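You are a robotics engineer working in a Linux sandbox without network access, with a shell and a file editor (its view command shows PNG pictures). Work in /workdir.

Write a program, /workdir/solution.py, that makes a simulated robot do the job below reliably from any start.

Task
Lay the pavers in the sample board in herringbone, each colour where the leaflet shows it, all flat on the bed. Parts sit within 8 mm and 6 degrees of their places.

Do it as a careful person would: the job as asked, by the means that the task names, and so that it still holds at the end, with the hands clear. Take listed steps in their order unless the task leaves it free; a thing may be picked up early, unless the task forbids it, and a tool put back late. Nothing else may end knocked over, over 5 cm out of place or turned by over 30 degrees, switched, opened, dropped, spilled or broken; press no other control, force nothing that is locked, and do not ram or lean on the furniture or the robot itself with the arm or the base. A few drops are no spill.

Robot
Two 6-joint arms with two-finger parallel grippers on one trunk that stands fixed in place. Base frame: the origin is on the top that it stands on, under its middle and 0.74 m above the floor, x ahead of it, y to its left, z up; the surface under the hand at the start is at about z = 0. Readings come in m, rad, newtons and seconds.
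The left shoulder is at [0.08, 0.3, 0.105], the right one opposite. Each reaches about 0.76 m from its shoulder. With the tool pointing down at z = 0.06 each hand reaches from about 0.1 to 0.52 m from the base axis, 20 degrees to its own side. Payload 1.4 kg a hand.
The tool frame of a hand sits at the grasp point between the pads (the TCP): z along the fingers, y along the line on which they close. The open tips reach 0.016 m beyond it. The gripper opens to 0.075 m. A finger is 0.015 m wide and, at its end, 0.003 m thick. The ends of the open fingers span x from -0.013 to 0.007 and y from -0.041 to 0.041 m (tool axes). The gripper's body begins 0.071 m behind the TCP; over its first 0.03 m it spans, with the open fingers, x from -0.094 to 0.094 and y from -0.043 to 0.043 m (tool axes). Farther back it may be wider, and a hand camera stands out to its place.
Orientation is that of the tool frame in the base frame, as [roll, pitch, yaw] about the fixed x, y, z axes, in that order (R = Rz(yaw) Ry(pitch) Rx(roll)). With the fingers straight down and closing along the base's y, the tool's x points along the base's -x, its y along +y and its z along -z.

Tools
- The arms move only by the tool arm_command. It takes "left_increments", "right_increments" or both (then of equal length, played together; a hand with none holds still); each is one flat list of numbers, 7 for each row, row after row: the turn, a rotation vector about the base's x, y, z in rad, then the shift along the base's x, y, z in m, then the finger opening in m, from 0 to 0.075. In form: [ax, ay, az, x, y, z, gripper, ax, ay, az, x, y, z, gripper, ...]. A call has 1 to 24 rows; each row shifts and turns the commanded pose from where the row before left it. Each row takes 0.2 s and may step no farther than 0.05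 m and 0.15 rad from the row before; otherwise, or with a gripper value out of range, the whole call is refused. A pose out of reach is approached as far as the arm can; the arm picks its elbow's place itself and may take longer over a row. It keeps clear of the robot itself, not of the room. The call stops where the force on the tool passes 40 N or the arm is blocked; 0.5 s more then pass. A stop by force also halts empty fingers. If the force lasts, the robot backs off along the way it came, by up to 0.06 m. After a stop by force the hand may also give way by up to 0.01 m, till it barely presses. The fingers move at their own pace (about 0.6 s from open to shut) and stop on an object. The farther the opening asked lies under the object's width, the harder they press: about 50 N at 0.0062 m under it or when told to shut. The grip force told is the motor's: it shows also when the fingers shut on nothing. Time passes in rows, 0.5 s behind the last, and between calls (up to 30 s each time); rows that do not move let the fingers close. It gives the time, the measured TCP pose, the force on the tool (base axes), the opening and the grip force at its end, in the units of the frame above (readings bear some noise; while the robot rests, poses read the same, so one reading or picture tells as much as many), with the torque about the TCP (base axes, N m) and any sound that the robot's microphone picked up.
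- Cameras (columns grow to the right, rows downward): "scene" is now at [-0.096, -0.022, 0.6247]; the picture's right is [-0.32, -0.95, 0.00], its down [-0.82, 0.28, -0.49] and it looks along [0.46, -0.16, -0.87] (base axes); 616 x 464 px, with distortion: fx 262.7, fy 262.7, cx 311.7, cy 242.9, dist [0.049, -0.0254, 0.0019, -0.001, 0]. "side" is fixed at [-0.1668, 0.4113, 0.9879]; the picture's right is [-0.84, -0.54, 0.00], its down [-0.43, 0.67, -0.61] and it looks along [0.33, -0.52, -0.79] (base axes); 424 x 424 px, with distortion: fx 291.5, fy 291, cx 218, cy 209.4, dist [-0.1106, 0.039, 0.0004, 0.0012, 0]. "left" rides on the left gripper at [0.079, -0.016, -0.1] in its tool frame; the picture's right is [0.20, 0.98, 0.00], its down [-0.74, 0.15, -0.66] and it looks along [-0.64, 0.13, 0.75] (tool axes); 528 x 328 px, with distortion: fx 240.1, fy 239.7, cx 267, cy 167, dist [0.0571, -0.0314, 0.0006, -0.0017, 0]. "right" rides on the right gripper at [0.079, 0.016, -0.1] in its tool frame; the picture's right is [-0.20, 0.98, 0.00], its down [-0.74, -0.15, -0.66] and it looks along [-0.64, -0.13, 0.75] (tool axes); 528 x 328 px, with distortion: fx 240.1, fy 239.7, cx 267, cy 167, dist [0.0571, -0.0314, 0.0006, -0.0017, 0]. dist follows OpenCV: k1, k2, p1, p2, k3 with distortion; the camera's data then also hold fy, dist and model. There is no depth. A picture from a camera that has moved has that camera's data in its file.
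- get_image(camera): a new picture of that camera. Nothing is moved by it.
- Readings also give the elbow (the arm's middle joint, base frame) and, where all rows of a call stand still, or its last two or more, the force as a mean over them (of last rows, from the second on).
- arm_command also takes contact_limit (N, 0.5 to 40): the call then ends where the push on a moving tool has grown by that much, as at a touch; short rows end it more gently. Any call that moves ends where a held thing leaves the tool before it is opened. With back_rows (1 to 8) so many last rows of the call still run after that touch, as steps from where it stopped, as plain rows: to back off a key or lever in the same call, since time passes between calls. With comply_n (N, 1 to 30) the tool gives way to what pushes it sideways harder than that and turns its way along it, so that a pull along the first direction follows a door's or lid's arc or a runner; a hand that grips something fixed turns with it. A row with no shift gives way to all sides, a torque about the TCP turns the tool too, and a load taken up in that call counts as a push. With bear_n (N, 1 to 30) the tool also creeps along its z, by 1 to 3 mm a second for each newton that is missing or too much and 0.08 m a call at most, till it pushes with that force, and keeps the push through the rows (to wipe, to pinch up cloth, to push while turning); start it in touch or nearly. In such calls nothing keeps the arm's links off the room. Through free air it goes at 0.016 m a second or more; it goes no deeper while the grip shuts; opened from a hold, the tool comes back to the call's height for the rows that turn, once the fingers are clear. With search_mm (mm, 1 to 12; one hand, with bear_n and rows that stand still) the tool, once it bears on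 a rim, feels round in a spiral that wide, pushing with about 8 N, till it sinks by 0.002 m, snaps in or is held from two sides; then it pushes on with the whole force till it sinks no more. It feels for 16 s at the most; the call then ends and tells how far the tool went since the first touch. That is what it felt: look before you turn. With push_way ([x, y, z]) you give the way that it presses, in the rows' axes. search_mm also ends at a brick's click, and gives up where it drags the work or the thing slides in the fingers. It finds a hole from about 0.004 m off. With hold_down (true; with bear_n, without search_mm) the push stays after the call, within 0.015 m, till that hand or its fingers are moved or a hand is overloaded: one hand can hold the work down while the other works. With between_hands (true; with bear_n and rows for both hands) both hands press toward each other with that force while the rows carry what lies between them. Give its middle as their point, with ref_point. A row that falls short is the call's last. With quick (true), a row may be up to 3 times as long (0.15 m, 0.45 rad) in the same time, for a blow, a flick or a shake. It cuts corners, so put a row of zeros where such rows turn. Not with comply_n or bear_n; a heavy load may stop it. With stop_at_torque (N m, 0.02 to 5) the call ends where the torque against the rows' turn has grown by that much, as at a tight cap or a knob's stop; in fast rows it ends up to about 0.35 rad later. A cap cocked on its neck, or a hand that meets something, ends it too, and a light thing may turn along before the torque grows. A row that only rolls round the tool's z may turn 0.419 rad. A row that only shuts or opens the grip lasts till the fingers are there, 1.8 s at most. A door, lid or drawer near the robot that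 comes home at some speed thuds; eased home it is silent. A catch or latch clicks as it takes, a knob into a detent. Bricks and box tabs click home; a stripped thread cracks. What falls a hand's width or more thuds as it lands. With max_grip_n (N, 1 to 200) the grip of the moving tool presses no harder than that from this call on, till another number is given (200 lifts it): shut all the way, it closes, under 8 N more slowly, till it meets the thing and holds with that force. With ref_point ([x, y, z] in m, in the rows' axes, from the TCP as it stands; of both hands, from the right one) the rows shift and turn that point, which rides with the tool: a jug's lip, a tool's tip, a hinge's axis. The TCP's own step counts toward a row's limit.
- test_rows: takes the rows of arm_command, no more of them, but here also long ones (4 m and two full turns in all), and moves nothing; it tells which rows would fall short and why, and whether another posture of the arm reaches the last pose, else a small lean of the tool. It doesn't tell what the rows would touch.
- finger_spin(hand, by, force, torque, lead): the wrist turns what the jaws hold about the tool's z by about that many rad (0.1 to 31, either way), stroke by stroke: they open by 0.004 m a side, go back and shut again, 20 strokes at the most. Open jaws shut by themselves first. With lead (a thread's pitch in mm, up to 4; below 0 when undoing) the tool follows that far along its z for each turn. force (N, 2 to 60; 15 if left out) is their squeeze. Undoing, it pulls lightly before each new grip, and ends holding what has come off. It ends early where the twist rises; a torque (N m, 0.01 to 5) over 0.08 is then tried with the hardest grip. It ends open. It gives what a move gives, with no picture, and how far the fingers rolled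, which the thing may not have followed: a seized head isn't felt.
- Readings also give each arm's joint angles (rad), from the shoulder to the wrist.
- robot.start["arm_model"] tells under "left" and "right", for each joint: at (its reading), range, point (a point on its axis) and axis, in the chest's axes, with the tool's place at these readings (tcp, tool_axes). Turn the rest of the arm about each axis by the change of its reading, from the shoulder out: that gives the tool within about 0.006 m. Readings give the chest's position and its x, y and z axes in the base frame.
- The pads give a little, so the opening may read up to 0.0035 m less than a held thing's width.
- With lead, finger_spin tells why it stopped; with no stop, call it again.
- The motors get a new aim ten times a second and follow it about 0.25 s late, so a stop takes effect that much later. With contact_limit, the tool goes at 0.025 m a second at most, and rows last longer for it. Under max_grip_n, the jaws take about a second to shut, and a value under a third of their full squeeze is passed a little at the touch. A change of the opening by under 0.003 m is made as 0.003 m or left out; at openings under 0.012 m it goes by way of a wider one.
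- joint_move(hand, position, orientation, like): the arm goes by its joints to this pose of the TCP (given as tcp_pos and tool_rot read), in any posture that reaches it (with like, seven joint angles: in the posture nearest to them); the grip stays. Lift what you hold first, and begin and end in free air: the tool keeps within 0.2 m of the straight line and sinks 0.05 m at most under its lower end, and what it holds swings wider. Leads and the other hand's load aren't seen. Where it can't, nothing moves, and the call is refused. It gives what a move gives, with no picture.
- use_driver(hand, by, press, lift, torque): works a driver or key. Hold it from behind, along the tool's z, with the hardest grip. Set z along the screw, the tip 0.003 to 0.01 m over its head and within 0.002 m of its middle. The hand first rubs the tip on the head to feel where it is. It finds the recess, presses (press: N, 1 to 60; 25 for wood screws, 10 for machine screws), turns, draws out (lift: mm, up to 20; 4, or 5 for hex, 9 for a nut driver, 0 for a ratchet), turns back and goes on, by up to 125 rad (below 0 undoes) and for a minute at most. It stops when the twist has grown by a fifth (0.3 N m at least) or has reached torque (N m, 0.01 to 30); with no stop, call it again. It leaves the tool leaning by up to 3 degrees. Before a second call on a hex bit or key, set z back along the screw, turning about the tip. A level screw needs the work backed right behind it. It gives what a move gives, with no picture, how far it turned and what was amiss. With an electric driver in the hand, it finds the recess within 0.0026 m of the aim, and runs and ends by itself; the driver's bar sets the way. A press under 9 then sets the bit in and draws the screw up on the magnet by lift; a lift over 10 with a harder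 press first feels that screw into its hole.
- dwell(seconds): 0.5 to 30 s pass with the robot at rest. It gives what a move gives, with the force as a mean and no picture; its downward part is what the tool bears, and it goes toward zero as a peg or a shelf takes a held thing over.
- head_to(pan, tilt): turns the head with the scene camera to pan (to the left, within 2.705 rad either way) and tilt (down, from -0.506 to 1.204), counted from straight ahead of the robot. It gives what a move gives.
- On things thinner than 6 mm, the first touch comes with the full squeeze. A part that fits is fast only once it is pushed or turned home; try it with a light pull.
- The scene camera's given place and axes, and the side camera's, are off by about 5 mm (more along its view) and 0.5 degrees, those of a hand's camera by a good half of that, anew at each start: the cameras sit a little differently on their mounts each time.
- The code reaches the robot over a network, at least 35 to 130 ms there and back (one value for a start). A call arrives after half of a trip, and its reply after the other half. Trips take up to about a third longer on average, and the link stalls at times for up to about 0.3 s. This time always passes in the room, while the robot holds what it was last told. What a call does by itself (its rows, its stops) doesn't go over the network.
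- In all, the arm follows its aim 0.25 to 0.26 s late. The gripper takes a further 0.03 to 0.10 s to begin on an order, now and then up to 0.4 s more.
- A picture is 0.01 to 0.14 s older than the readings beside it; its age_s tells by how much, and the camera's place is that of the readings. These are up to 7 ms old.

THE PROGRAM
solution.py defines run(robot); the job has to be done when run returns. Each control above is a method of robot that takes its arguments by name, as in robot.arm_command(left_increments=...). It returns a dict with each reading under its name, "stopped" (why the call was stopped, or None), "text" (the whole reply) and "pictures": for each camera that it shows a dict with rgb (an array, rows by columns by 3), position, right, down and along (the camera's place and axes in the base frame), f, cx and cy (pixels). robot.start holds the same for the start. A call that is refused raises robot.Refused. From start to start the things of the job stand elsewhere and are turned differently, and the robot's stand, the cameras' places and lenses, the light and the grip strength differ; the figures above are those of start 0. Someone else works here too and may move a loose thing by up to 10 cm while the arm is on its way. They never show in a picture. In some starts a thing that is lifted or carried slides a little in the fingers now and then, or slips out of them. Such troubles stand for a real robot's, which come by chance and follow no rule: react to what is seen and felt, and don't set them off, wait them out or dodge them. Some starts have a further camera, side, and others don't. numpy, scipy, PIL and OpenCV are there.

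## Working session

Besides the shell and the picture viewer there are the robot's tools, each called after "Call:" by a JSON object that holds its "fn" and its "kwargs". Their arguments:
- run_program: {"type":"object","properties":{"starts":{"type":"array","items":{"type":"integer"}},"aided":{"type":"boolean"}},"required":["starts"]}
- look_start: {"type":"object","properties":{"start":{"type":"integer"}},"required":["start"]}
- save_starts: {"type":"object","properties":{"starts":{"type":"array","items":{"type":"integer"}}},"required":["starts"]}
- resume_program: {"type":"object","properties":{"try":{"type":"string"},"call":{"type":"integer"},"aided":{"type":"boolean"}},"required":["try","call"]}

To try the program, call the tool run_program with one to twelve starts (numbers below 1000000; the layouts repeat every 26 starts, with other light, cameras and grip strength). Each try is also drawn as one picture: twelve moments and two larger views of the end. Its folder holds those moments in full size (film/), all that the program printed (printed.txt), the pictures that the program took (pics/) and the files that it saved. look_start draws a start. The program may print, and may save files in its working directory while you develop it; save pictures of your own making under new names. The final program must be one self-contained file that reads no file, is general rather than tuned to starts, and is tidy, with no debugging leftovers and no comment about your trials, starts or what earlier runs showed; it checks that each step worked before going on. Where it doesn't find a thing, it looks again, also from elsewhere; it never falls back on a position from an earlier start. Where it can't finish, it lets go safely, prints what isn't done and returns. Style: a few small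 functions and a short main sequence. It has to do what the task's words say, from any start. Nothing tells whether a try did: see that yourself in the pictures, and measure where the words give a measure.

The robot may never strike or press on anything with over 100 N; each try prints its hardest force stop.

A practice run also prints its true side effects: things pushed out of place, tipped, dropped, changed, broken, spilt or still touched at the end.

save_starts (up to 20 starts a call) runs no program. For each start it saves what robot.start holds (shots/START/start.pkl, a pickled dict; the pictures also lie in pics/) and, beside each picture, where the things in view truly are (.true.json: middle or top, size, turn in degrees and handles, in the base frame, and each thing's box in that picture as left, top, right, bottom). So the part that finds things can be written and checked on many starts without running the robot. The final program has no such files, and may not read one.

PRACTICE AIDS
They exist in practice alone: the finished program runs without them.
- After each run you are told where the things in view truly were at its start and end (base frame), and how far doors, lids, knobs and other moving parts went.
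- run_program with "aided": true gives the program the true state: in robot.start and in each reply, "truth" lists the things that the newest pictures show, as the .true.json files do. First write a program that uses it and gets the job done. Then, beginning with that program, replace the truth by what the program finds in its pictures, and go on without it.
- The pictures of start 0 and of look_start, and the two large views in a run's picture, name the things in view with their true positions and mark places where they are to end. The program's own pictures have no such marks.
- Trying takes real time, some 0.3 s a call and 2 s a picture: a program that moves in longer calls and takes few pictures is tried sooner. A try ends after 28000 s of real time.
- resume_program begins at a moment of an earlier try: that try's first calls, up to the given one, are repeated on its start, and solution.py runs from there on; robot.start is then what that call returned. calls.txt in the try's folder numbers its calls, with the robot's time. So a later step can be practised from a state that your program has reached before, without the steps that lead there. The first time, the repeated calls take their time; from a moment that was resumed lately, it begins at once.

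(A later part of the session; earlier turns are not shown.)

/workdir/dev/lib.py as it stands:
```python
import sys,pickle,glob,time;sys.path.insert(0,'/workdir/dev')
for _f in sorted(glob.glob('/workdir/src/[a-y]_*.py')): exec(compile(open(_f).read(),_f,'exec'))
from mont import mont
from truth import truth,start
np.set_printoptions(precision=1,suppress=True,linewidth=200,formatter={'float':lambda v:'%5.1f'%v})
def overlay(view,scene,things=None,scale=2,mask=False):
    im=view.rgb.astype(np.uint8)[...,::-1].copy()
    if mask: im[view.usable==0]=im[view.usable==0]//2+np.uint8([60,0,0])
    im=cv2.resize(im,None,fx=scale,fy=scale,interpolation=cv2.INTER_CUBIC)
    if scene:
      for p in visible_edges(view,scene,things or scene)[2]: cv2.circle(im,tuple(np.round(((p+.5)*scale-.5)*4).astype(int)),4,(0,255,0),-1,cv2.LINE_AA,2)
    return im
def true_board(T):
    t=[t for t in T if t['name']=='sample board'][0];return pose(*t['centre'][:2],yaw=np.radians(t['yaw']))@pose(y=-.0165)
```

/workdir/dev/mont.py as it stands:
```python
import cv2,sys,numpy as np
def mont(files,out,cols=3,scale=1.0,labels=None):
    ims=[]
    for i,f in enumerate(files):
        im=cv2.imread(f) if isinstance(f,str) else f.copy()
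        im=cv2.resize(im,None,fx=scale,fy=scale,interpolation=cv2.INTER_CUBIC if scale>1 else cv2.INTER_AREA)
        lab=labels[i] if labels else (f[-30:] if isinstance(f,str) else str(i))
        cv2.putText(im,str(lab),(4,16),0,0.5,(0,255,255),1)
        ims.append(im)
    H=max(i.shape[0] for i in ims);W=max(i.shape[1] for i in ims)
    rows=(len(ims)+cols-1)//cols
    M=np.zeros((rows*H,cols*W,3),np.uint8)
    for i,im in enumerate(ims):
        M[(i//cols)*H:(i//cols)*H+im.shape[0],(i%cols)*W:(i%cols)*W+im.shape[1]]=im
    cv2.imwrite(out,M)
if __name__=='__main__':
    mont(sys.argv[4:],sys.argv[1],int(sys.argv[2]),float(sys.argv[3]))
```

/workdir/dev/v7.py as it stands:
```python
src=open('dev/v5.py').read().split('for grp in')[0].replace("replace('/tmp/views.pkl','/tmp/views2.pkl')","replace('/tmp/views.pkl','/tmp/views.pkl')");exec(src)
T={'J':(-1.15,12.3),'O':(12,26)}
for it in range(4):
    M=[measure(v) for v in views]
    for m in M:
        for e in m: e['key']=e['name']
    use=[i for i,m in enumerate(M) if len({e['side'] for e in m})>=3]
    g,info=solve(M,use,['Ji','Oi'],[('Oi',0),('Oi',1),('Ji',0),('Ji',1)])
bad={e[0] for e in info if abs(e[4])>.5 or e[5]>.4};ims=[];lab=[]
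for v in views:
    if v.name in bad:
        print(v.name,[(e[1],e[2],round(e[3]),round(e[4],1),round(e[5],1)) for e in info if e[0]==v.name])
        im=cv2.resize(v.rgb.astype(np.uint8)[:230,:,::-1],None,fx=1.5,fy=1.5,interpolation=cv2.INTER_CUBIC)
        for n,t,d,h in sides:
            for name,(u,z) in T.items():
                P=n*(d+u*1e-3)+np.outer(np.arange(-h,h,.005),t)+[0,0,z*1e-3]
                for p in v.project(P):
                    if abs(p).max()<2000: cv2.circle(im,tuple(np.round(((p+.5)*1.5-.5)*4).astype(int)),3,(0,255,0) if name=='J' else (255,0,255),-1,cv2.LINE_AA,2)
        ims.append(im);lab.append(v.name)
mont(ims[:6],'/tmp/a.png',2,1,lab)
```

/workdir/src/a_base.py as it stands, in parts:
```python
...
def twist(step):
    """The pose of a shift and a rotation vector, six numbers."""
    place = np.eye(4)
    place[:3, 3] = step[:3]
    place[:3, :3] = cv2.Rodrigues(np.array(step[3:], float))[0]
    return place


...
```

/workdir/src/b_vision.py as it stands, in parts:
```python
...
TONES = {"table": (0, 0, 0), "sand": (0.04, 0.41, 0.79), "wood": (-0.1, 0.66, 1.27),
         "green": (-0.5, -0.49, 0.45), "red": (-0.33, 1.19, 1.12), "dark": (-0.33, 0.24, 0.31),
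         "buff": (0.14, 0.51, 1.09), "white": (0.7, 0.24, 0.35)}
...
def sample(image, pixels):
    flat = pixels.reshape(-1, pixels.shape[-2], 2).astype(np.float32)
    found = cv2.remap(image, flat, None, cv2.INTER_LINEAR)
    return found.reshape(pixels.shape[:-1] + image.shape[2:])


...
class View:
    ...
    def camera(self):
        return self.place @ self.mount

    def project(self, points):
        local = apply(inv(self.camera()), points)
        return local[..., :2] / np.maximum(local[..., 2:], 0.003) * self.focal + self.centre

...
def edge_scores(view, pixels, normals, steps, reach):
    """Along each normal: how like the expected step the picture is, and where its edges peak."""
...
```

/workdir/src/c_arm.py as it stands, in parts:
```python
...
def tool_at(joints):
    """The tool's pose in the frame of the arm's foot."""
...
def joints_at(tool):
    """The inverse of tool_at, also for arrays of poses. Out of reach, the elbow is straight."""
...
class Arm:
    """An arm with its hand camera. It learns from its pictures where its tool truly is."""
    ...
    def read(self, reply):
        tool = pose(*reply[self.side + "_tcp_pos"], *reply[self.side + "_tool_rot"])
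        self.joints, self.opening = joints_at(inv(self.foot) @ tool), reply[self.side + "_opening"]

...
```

View /tmp/a.png

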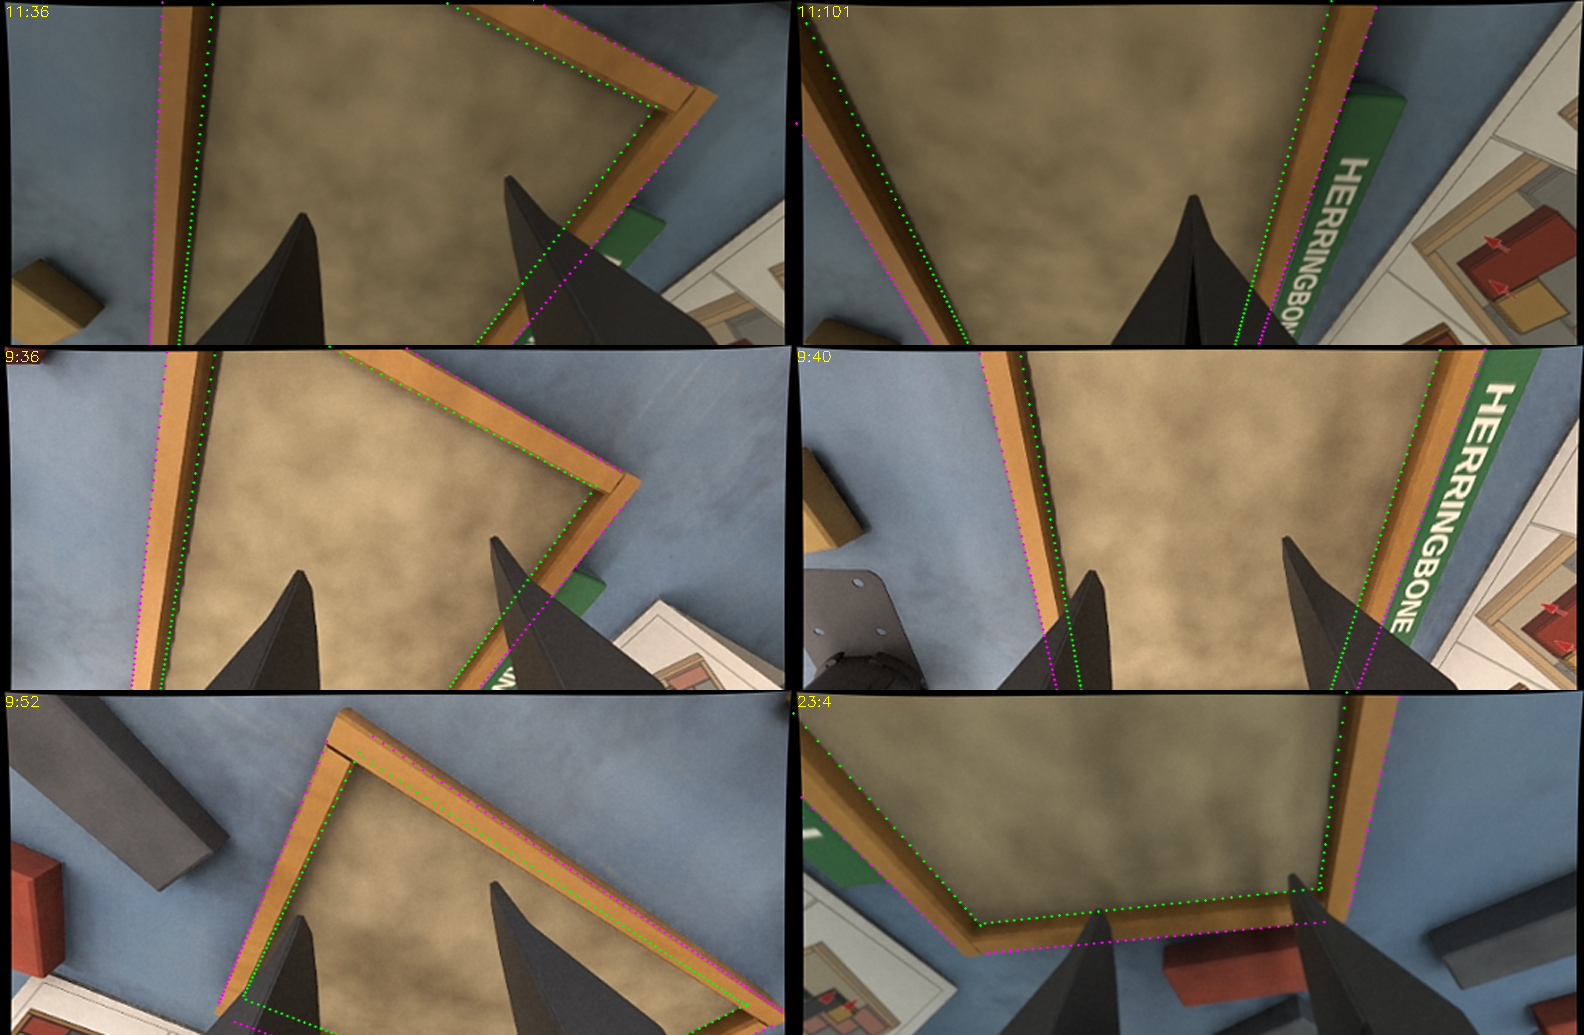

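```bash
cd /workdir && cat >> dev/v7.py <<'EOF'
pickle.dump([views[i] for i in use],open('/tmp/views3.pkl','wb'))
EOF
python dev/v7.py >/dev/null; cat > dev/v8.py <<'EOF'
exec(open('dev/lib.py').read())
views=pickle.load(open('/tmp/views3.pkl','rb'));ims=[];lab=[]
for v in views:
    g=np.stack(np.meshgrid(np.arange(-.125,.125,.0004),np.arange(.17,.1,-.0004),[.020]),-1)[:,:,0]
    px=v.project(g);u=sample(v.usable,px)
    if u[:, :60].mean()>.5 or u[:,-60:].mean()>.5:
        im=(sample(v.rgb,px)*(.4+.6*u[...,None])).astype(np.uint8)[...,::-1].copy()
        cv2.rectangle(im,(62,50),(562,132),(255,0,255),1)
        c=v.camera()[:3,3]*1e3;ims.append(im);lab.append('%s cam %d %d %d'%(v.name,*c))
print(len(ims));mont(ims[:16],'/tmp/a.png',2,1.2,lab)
EOF
python dev/v8.py
```

```text
25
```

View /tmp/a.png

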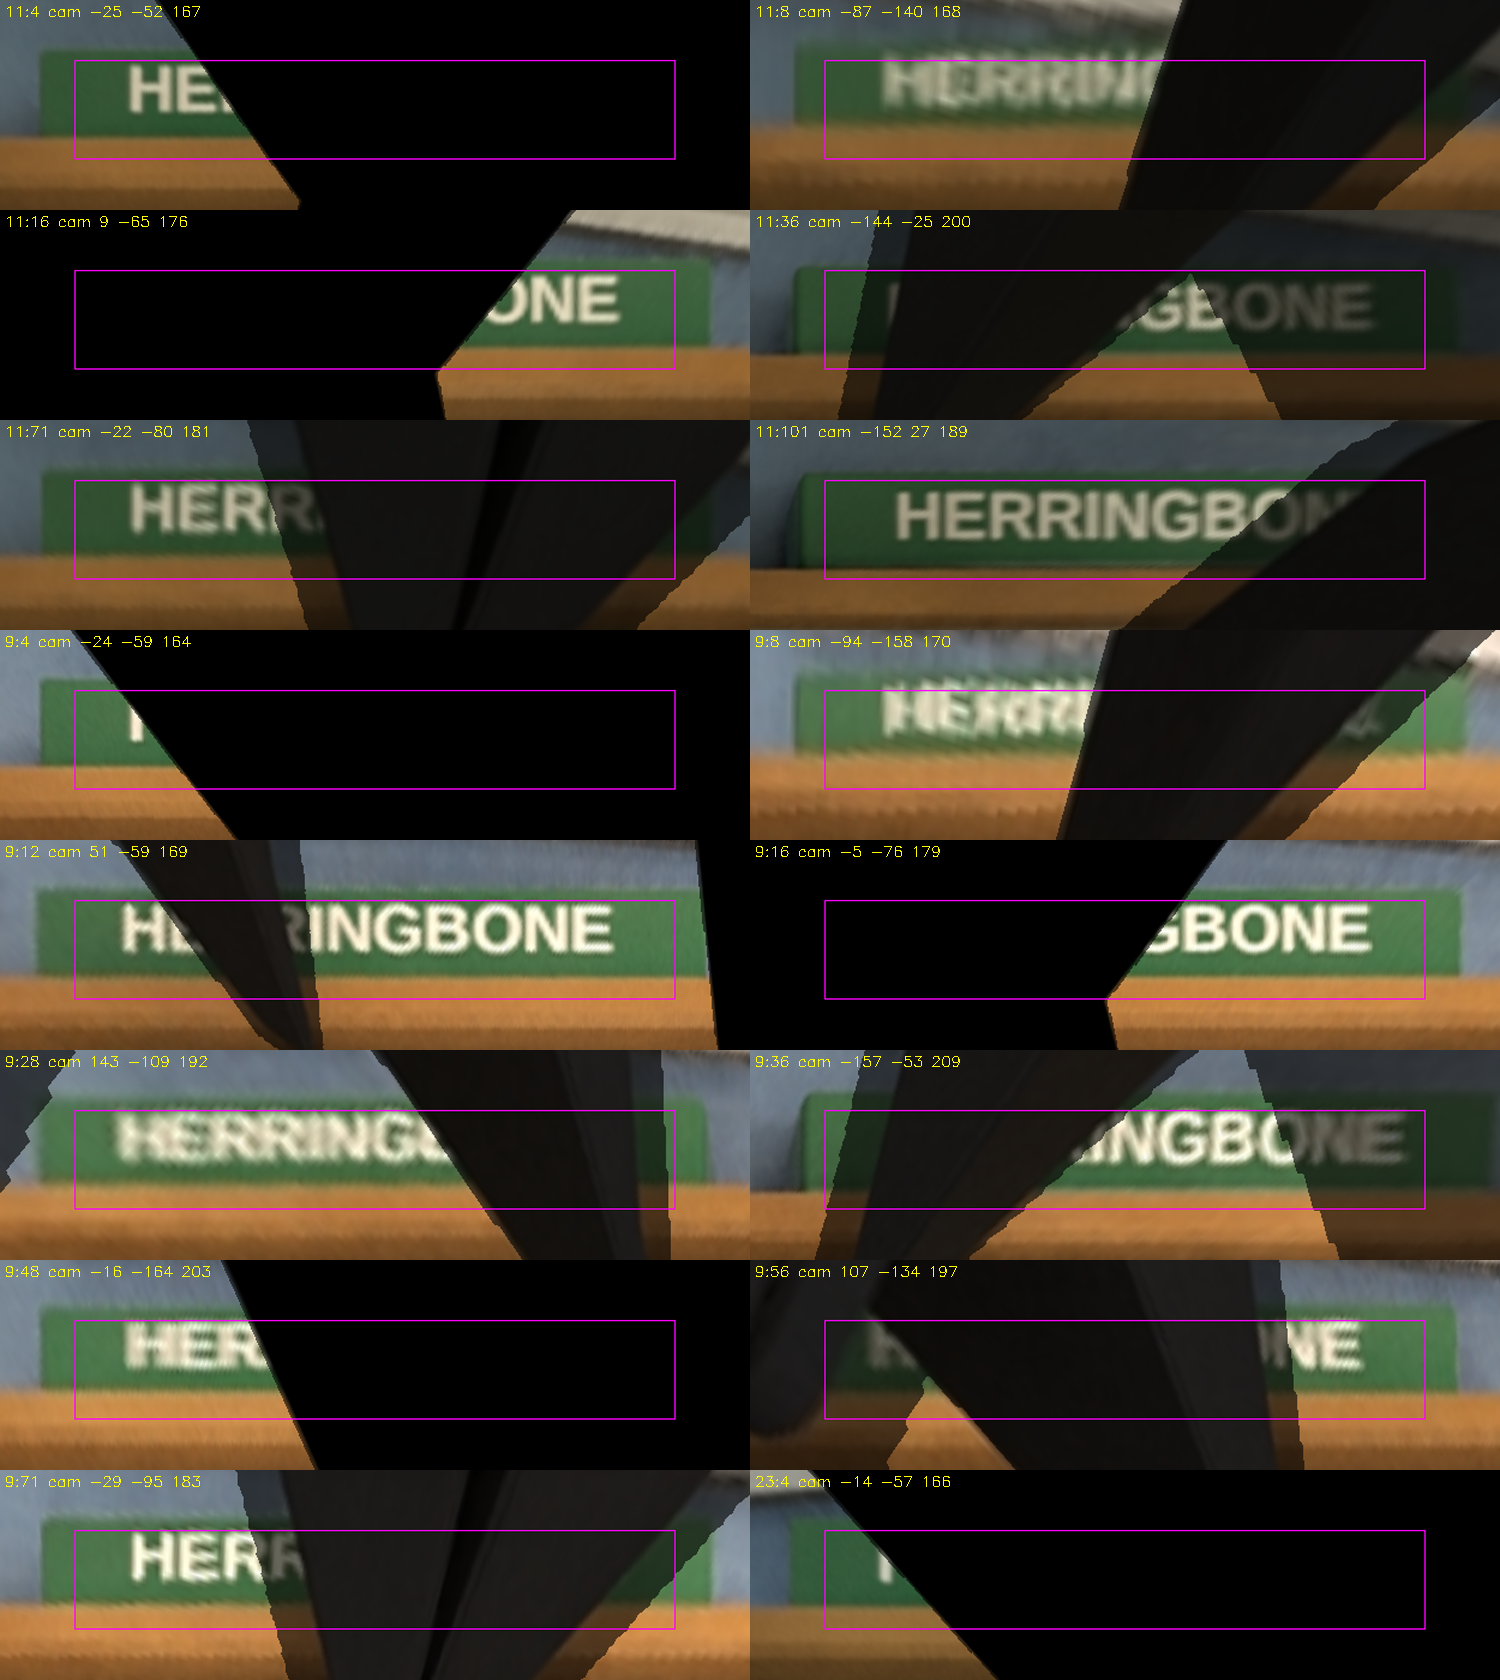

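```bash
cd /workdir && cat > dev/v9.py <<'EOF'
exec(open('dev/lib.py').read())
L=pickle.load(open('runs/008_start19/log.pkl','rb'))
for i in range(71,92):
    n,k,o=L[i]
    if n=='arm_command': print(i,len(k['left_increments'])//7,np.array(o['left_tcp_pos'])*1e3,np.array(o['left_contact_force']),o['left_opening'],o['stopped'] or '',np.reshape(k['left_increments'],(-1,7))[:,3:6].sum(0)*1e3)
EOF
python dev/v9.py; cd runs/008_start19; python ../../dev/mont.py /tmp/a.png 2 0.75 ov0077c.jpg ov0085c.jpg ov0089h.jpg ov0091h.jpg
```

```text
71 24 [552.5 262.4  89.4] [ -1.0  -0.5  -1.8] 0.075  [142.5 156.4 -37.1]
72 1 [550.4 262.4  89.5] [ -2.0   0.1  -0.4] 0.075  [  0.0   0.0   0.0]
74 9 [568.0 278.0  26.9] [ -2.2  -0.3   0.8] 0.075  [ 18.4  16.2 -67.3]
76 6 [566.2 277.7  18.0] [ -0.4  -0.5   1.7] 0.075 stopped in row 6 (left hand): the force on the tool passed its limit at 40 N (the readings are from after the stop); the commanded pose is now the measured one [ -0.3   0.0  -3.2]
78 7 [565.8 275.8  17.8] [ -2.0   0.5   0.4] 0.075  [ -3.4  -1.2  -2.7]
80 6 [581.9 277.0  20.7] [  2.6   0.4  -0.3] 0.075  [ 23.8  -1.5  22.6]
82 4 [586.9 275.6  32.3] [  4.8  -0.1   0.0] 0.075  [  5.6  -6.5  10.3]
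84 3 [590.9 272.5  33.8] [  2.6   0.3   0.0] 0.075  [  1.5  -1.6  -2.8]
86 1 [590.0 272.4  38.4] [ -4.3   1.1  -3.0] 0.0493  [  0.0   0.0   0.0]
87 7 [562.9 273.7  39.0] [ -0.8   0.8  -0.9] 0.0493  [-30.6   2.0   2.5]
88 7 [556.0 274.1  45.3] [  3.5  -0.8  -2.8] 0.0493  [ -6.2   0.7  19.4]
90 22 [346.9 111.2  97.8] [ -2.4   1.3  -4.6] 0.0492  [-202.8 -161.4  36.9]
```

View /tmp/a.png

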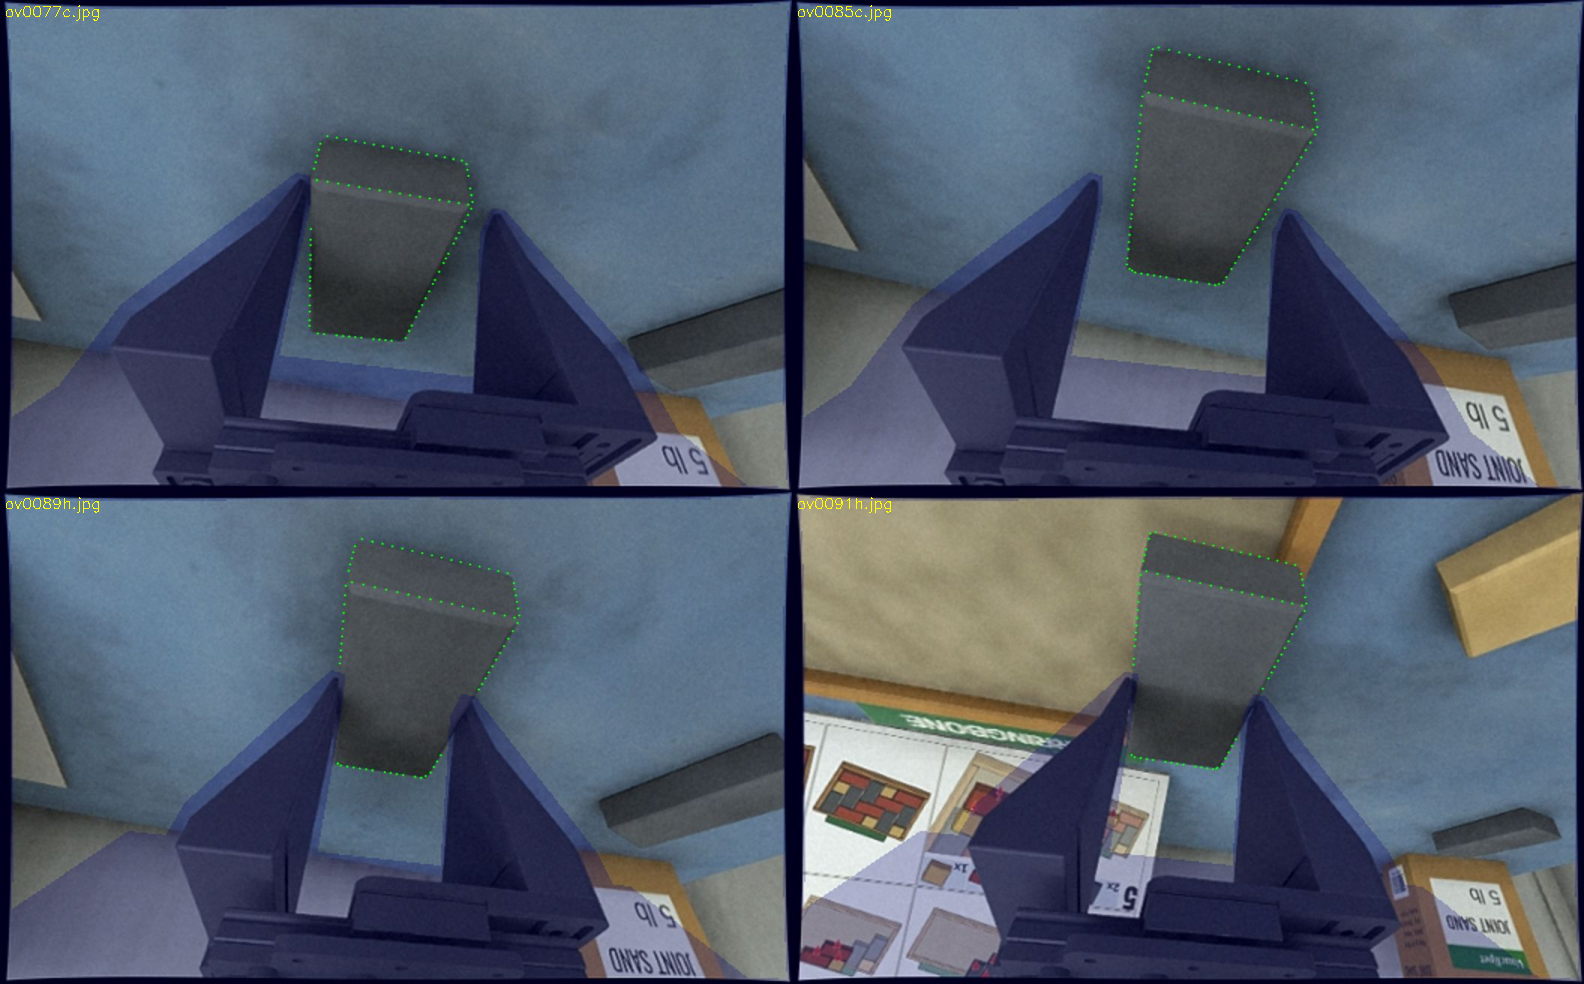

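```bash
cd /workdir && cat > dev/v9.py <<'EOF'
exec(open('dev/lib.py').read())
L=pickle.load(open('runs/008_start19/log.pkl','rb'))
class R: pass
r=R();r.start=L[0][2];a=Arm(r,'left');C=tool_at(a.joints)
for i in range(1,92):
    n,k,o=L[i]
    if n=='arm_command' and 'left_increments' in k:
        rows=np.reshape(k['left_increments'],(-1,7));a.read(o)
        for w in rows: C[:3,:3]=twist([0,0,0,*w[:3]])[:3,:3]@C[:3,:3];C[:3,3]+=w[3:6]
        if o['stopped']: C=tool_at(a.joints)
        if i>66: print(i,len(rows),'cmd',np.degrees(joints_at(C)),'got',np.degrees(a.joints),'read',np.degrees(o['left_joint angles']))
EOF
python dev/v9.py
```

```text
67 7 cmd [-28.4  22.7  73.8  68.3   5.2  23.8] got [-28.5  24.3  74.5  67.8   5.0  24.1] read [ 28.5  24.3   0.0  74.4  67.9  95.0  24.1]
68 3 cmd [-28.5  24.8  73.4  68.9   5.2  24.0] got [-28.7  24.5  74.1  68.5   5.1  24.2] read [ 28.6  24.4   0.0  74.1  68.4  95.0  24.1]
69 1 cmd [-28.5  24.8  73.4  68.9   5.2  24.0] got [-28.6  24.5  74.0  68.5   5.1  24.1] read [ 28.6  24.4   0.0  74.1  68.4  95.0  24.1]
71 24 cmd [ -4.3  60.5  20.6  86.8   3.9  13.2] got [ -4.7  60.7  19.8  86.6   4.6  13.7] read [  4.7  60.2   0.0  20.8  86.1  94.6  13.7]
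72 1 cmd [ -4.3  60.5  20.6  86.8   3.9  13.2] got [ -4.7  60.2  20.8  86.5   4.6  13.7] read [  4.7  60.2   0.0  20.8  86.5  94.6  13.7]
74 9 cmd [ -2.3  68.6  20.6  80.9   3.6  12.3] got [ -2.9  68.1  20.1  81.5   4.5  12.9] read [  2.9  68.2   0.0  19.8  81.7  94.5  12.8]
76 6 cmd [ -2.8  68.0  22.4  80.3   4.3  12.8] got [ -2.8  68.0  22.4  80.3   4.3  12.8] read [  2.8  68.0   0.0  22.5  80.3  94.3  12.9]
78 7 cmd [ -3.3  69.2  20.6  82.0   5.2  12.7] got [ -3.1  68.0  22.5  80.3   4.4  12.8] read [  3.1  68.0   0.0  22.4  80.4  94.4  12.8]
80 6 cmd [ -3.5  64.8  24.4  75.0   5.6  12.0] got [ -3.1  67.8  22.2  76.8   5.2  12.4] read [  3.1  67.1   0.0  23.7  76.0  95.2  12.4]
82 4 cmd [ -3.7  62.8  26.2  72.8   4.4  13.4] got [ -3.2  64.3  26.6  73.4   5.1  12.7] read [  3.2  64.4   0.0  26.4  73.5  95.0  12.7]
84 3 cmd [ -3.8  62.9  26.7  72.1   4.5  13.8] got [ -3.4  64.1  26.7  72.4   5.0  13.4] read [  3.4  64.3   0.0  26.4  72.6  95.1  13.5]
86 1 cmd [ -3.8  62.9  26.7  72.1   4.5  13.8] got [ -3.5  64.4  25.2  73.7   5.1  13.5] read [  3.5  64.4   0.0  25.1  73.8  95.1  13.5]
87 7 cmd [ -3.8  65.3  20.6  83.0   4.5  13.8] got [ -3.5  65.7  22.0  82.1   5.1  13.6] read [  3.5  65.6   0.0  22.2  82.0  95.1  13.6]
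88 7 cmd [ -3.8  63.0  20.6  84.9   4.5  13.8] got [ -3.5  65.0  22.0  83.9   5.1  13.6] read [  3.5  64.6   0.0  22.6  83.5  95.1  13.6]
90 22 cmd [-33.6  11.2  96.3  56.9   8.7  30.2] got [-33.6  10.8  98.1  56.7   8.1  29.8] read [ 33.6  10.8   0.0  98.2  56.7  98.0  29.7]
```

```bash
cd /workdir && cat > dev/v10.py <<'EOF'
exec(open('dev/lib.py').read())
from scipy.optimize import least_squares
views=pickle.load(open('/tmp/views3.pkl','rb'))
st=np.float32([np.subtract(TONES['green'],TONES['table'])])
obs={'far':[],'end':[]}
for v in views:
    c=v.camera()[:3,3]
    for name,P,t,n in [('far',np.array([[x,.15,.0225] for x in np.arange(-.1,.1,.003)]),[1,0,0],[0,1,0])]+[('end',np.array([[s*.11,y,.0225] for y in np.arange(.128,.146,.002)]),[0,1,0],[s,0,0]) for s in(-1,1) if s*c[0]<.1]:
        px=v.project(P);al=v.project(P+np.array(t)*1e-3)-px;nr=al[:,::-1]*[1,-1]/norm(al,axis=1)[:,None];nr*=np.sign(((v.project(P+np.array(n)*1e-3)-px)*nr).sum(1))[:,None]
        ok=sample(cv2.erode(v.usable,np.ones((9,9)),borderValue=0),px)>0
        if ok.sum()<5: continue
        sc,wh=edge_scores(v,px[ok],nr[ok],-st.repeat(ok.sum(),0),3);k=sc.argmax(1);g=sc.max(1)>.3;e=wh[np.arange(len(k)),k]
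        if g.sum()>4: obs[name].append((v,P[ok][g],(px[ok]+nr[ok]*e[:,None])[g],nr[ok][g],np.array(n),g.mean()))
for name,O in obs.items():
    f=lambda x:np.array([np.median(((v.project(P+n*x[0]*1e-3+[0,0,x[1]*1e-3])-px)*nr).sum(1)) for v,P,px,nr,n,_ in O])
    r=least_squares(f,[0,0],loss='soft_l1',f_scale=.2,diff_step=1e-2,x_scale=1);print(name,np.round(r.x,2),np.round(r.fun,2).tolist(),np.mean([o[5] for o in O]))
EOF
python dev/v10.py
```

```text
far [ -0.8   0.4] [0.02, -1.11, 0.12, -0.15, 0.27, 0.01, -1.31, 0.03, 0.04, 0.13, -0.16, -1.77, 0.06, 0.09, 0.1, -0.46, -0.05, -1.53, 0.23, 0.12, 0.09, -0.08, 0.44, -0.24, -0.47] 0.8239272757887144
end [  0.0   0.0] [-0.5, -0.01, 0.22, 0.08, -0.36, -0.4, 0.16, -0.11, 0.1, -0.31, -0.1, -0.2, 0.15, 0.08, 0.1, 2.2, -0.0, -0.63, 0.2, 0.05] 0.9854166666666668
```

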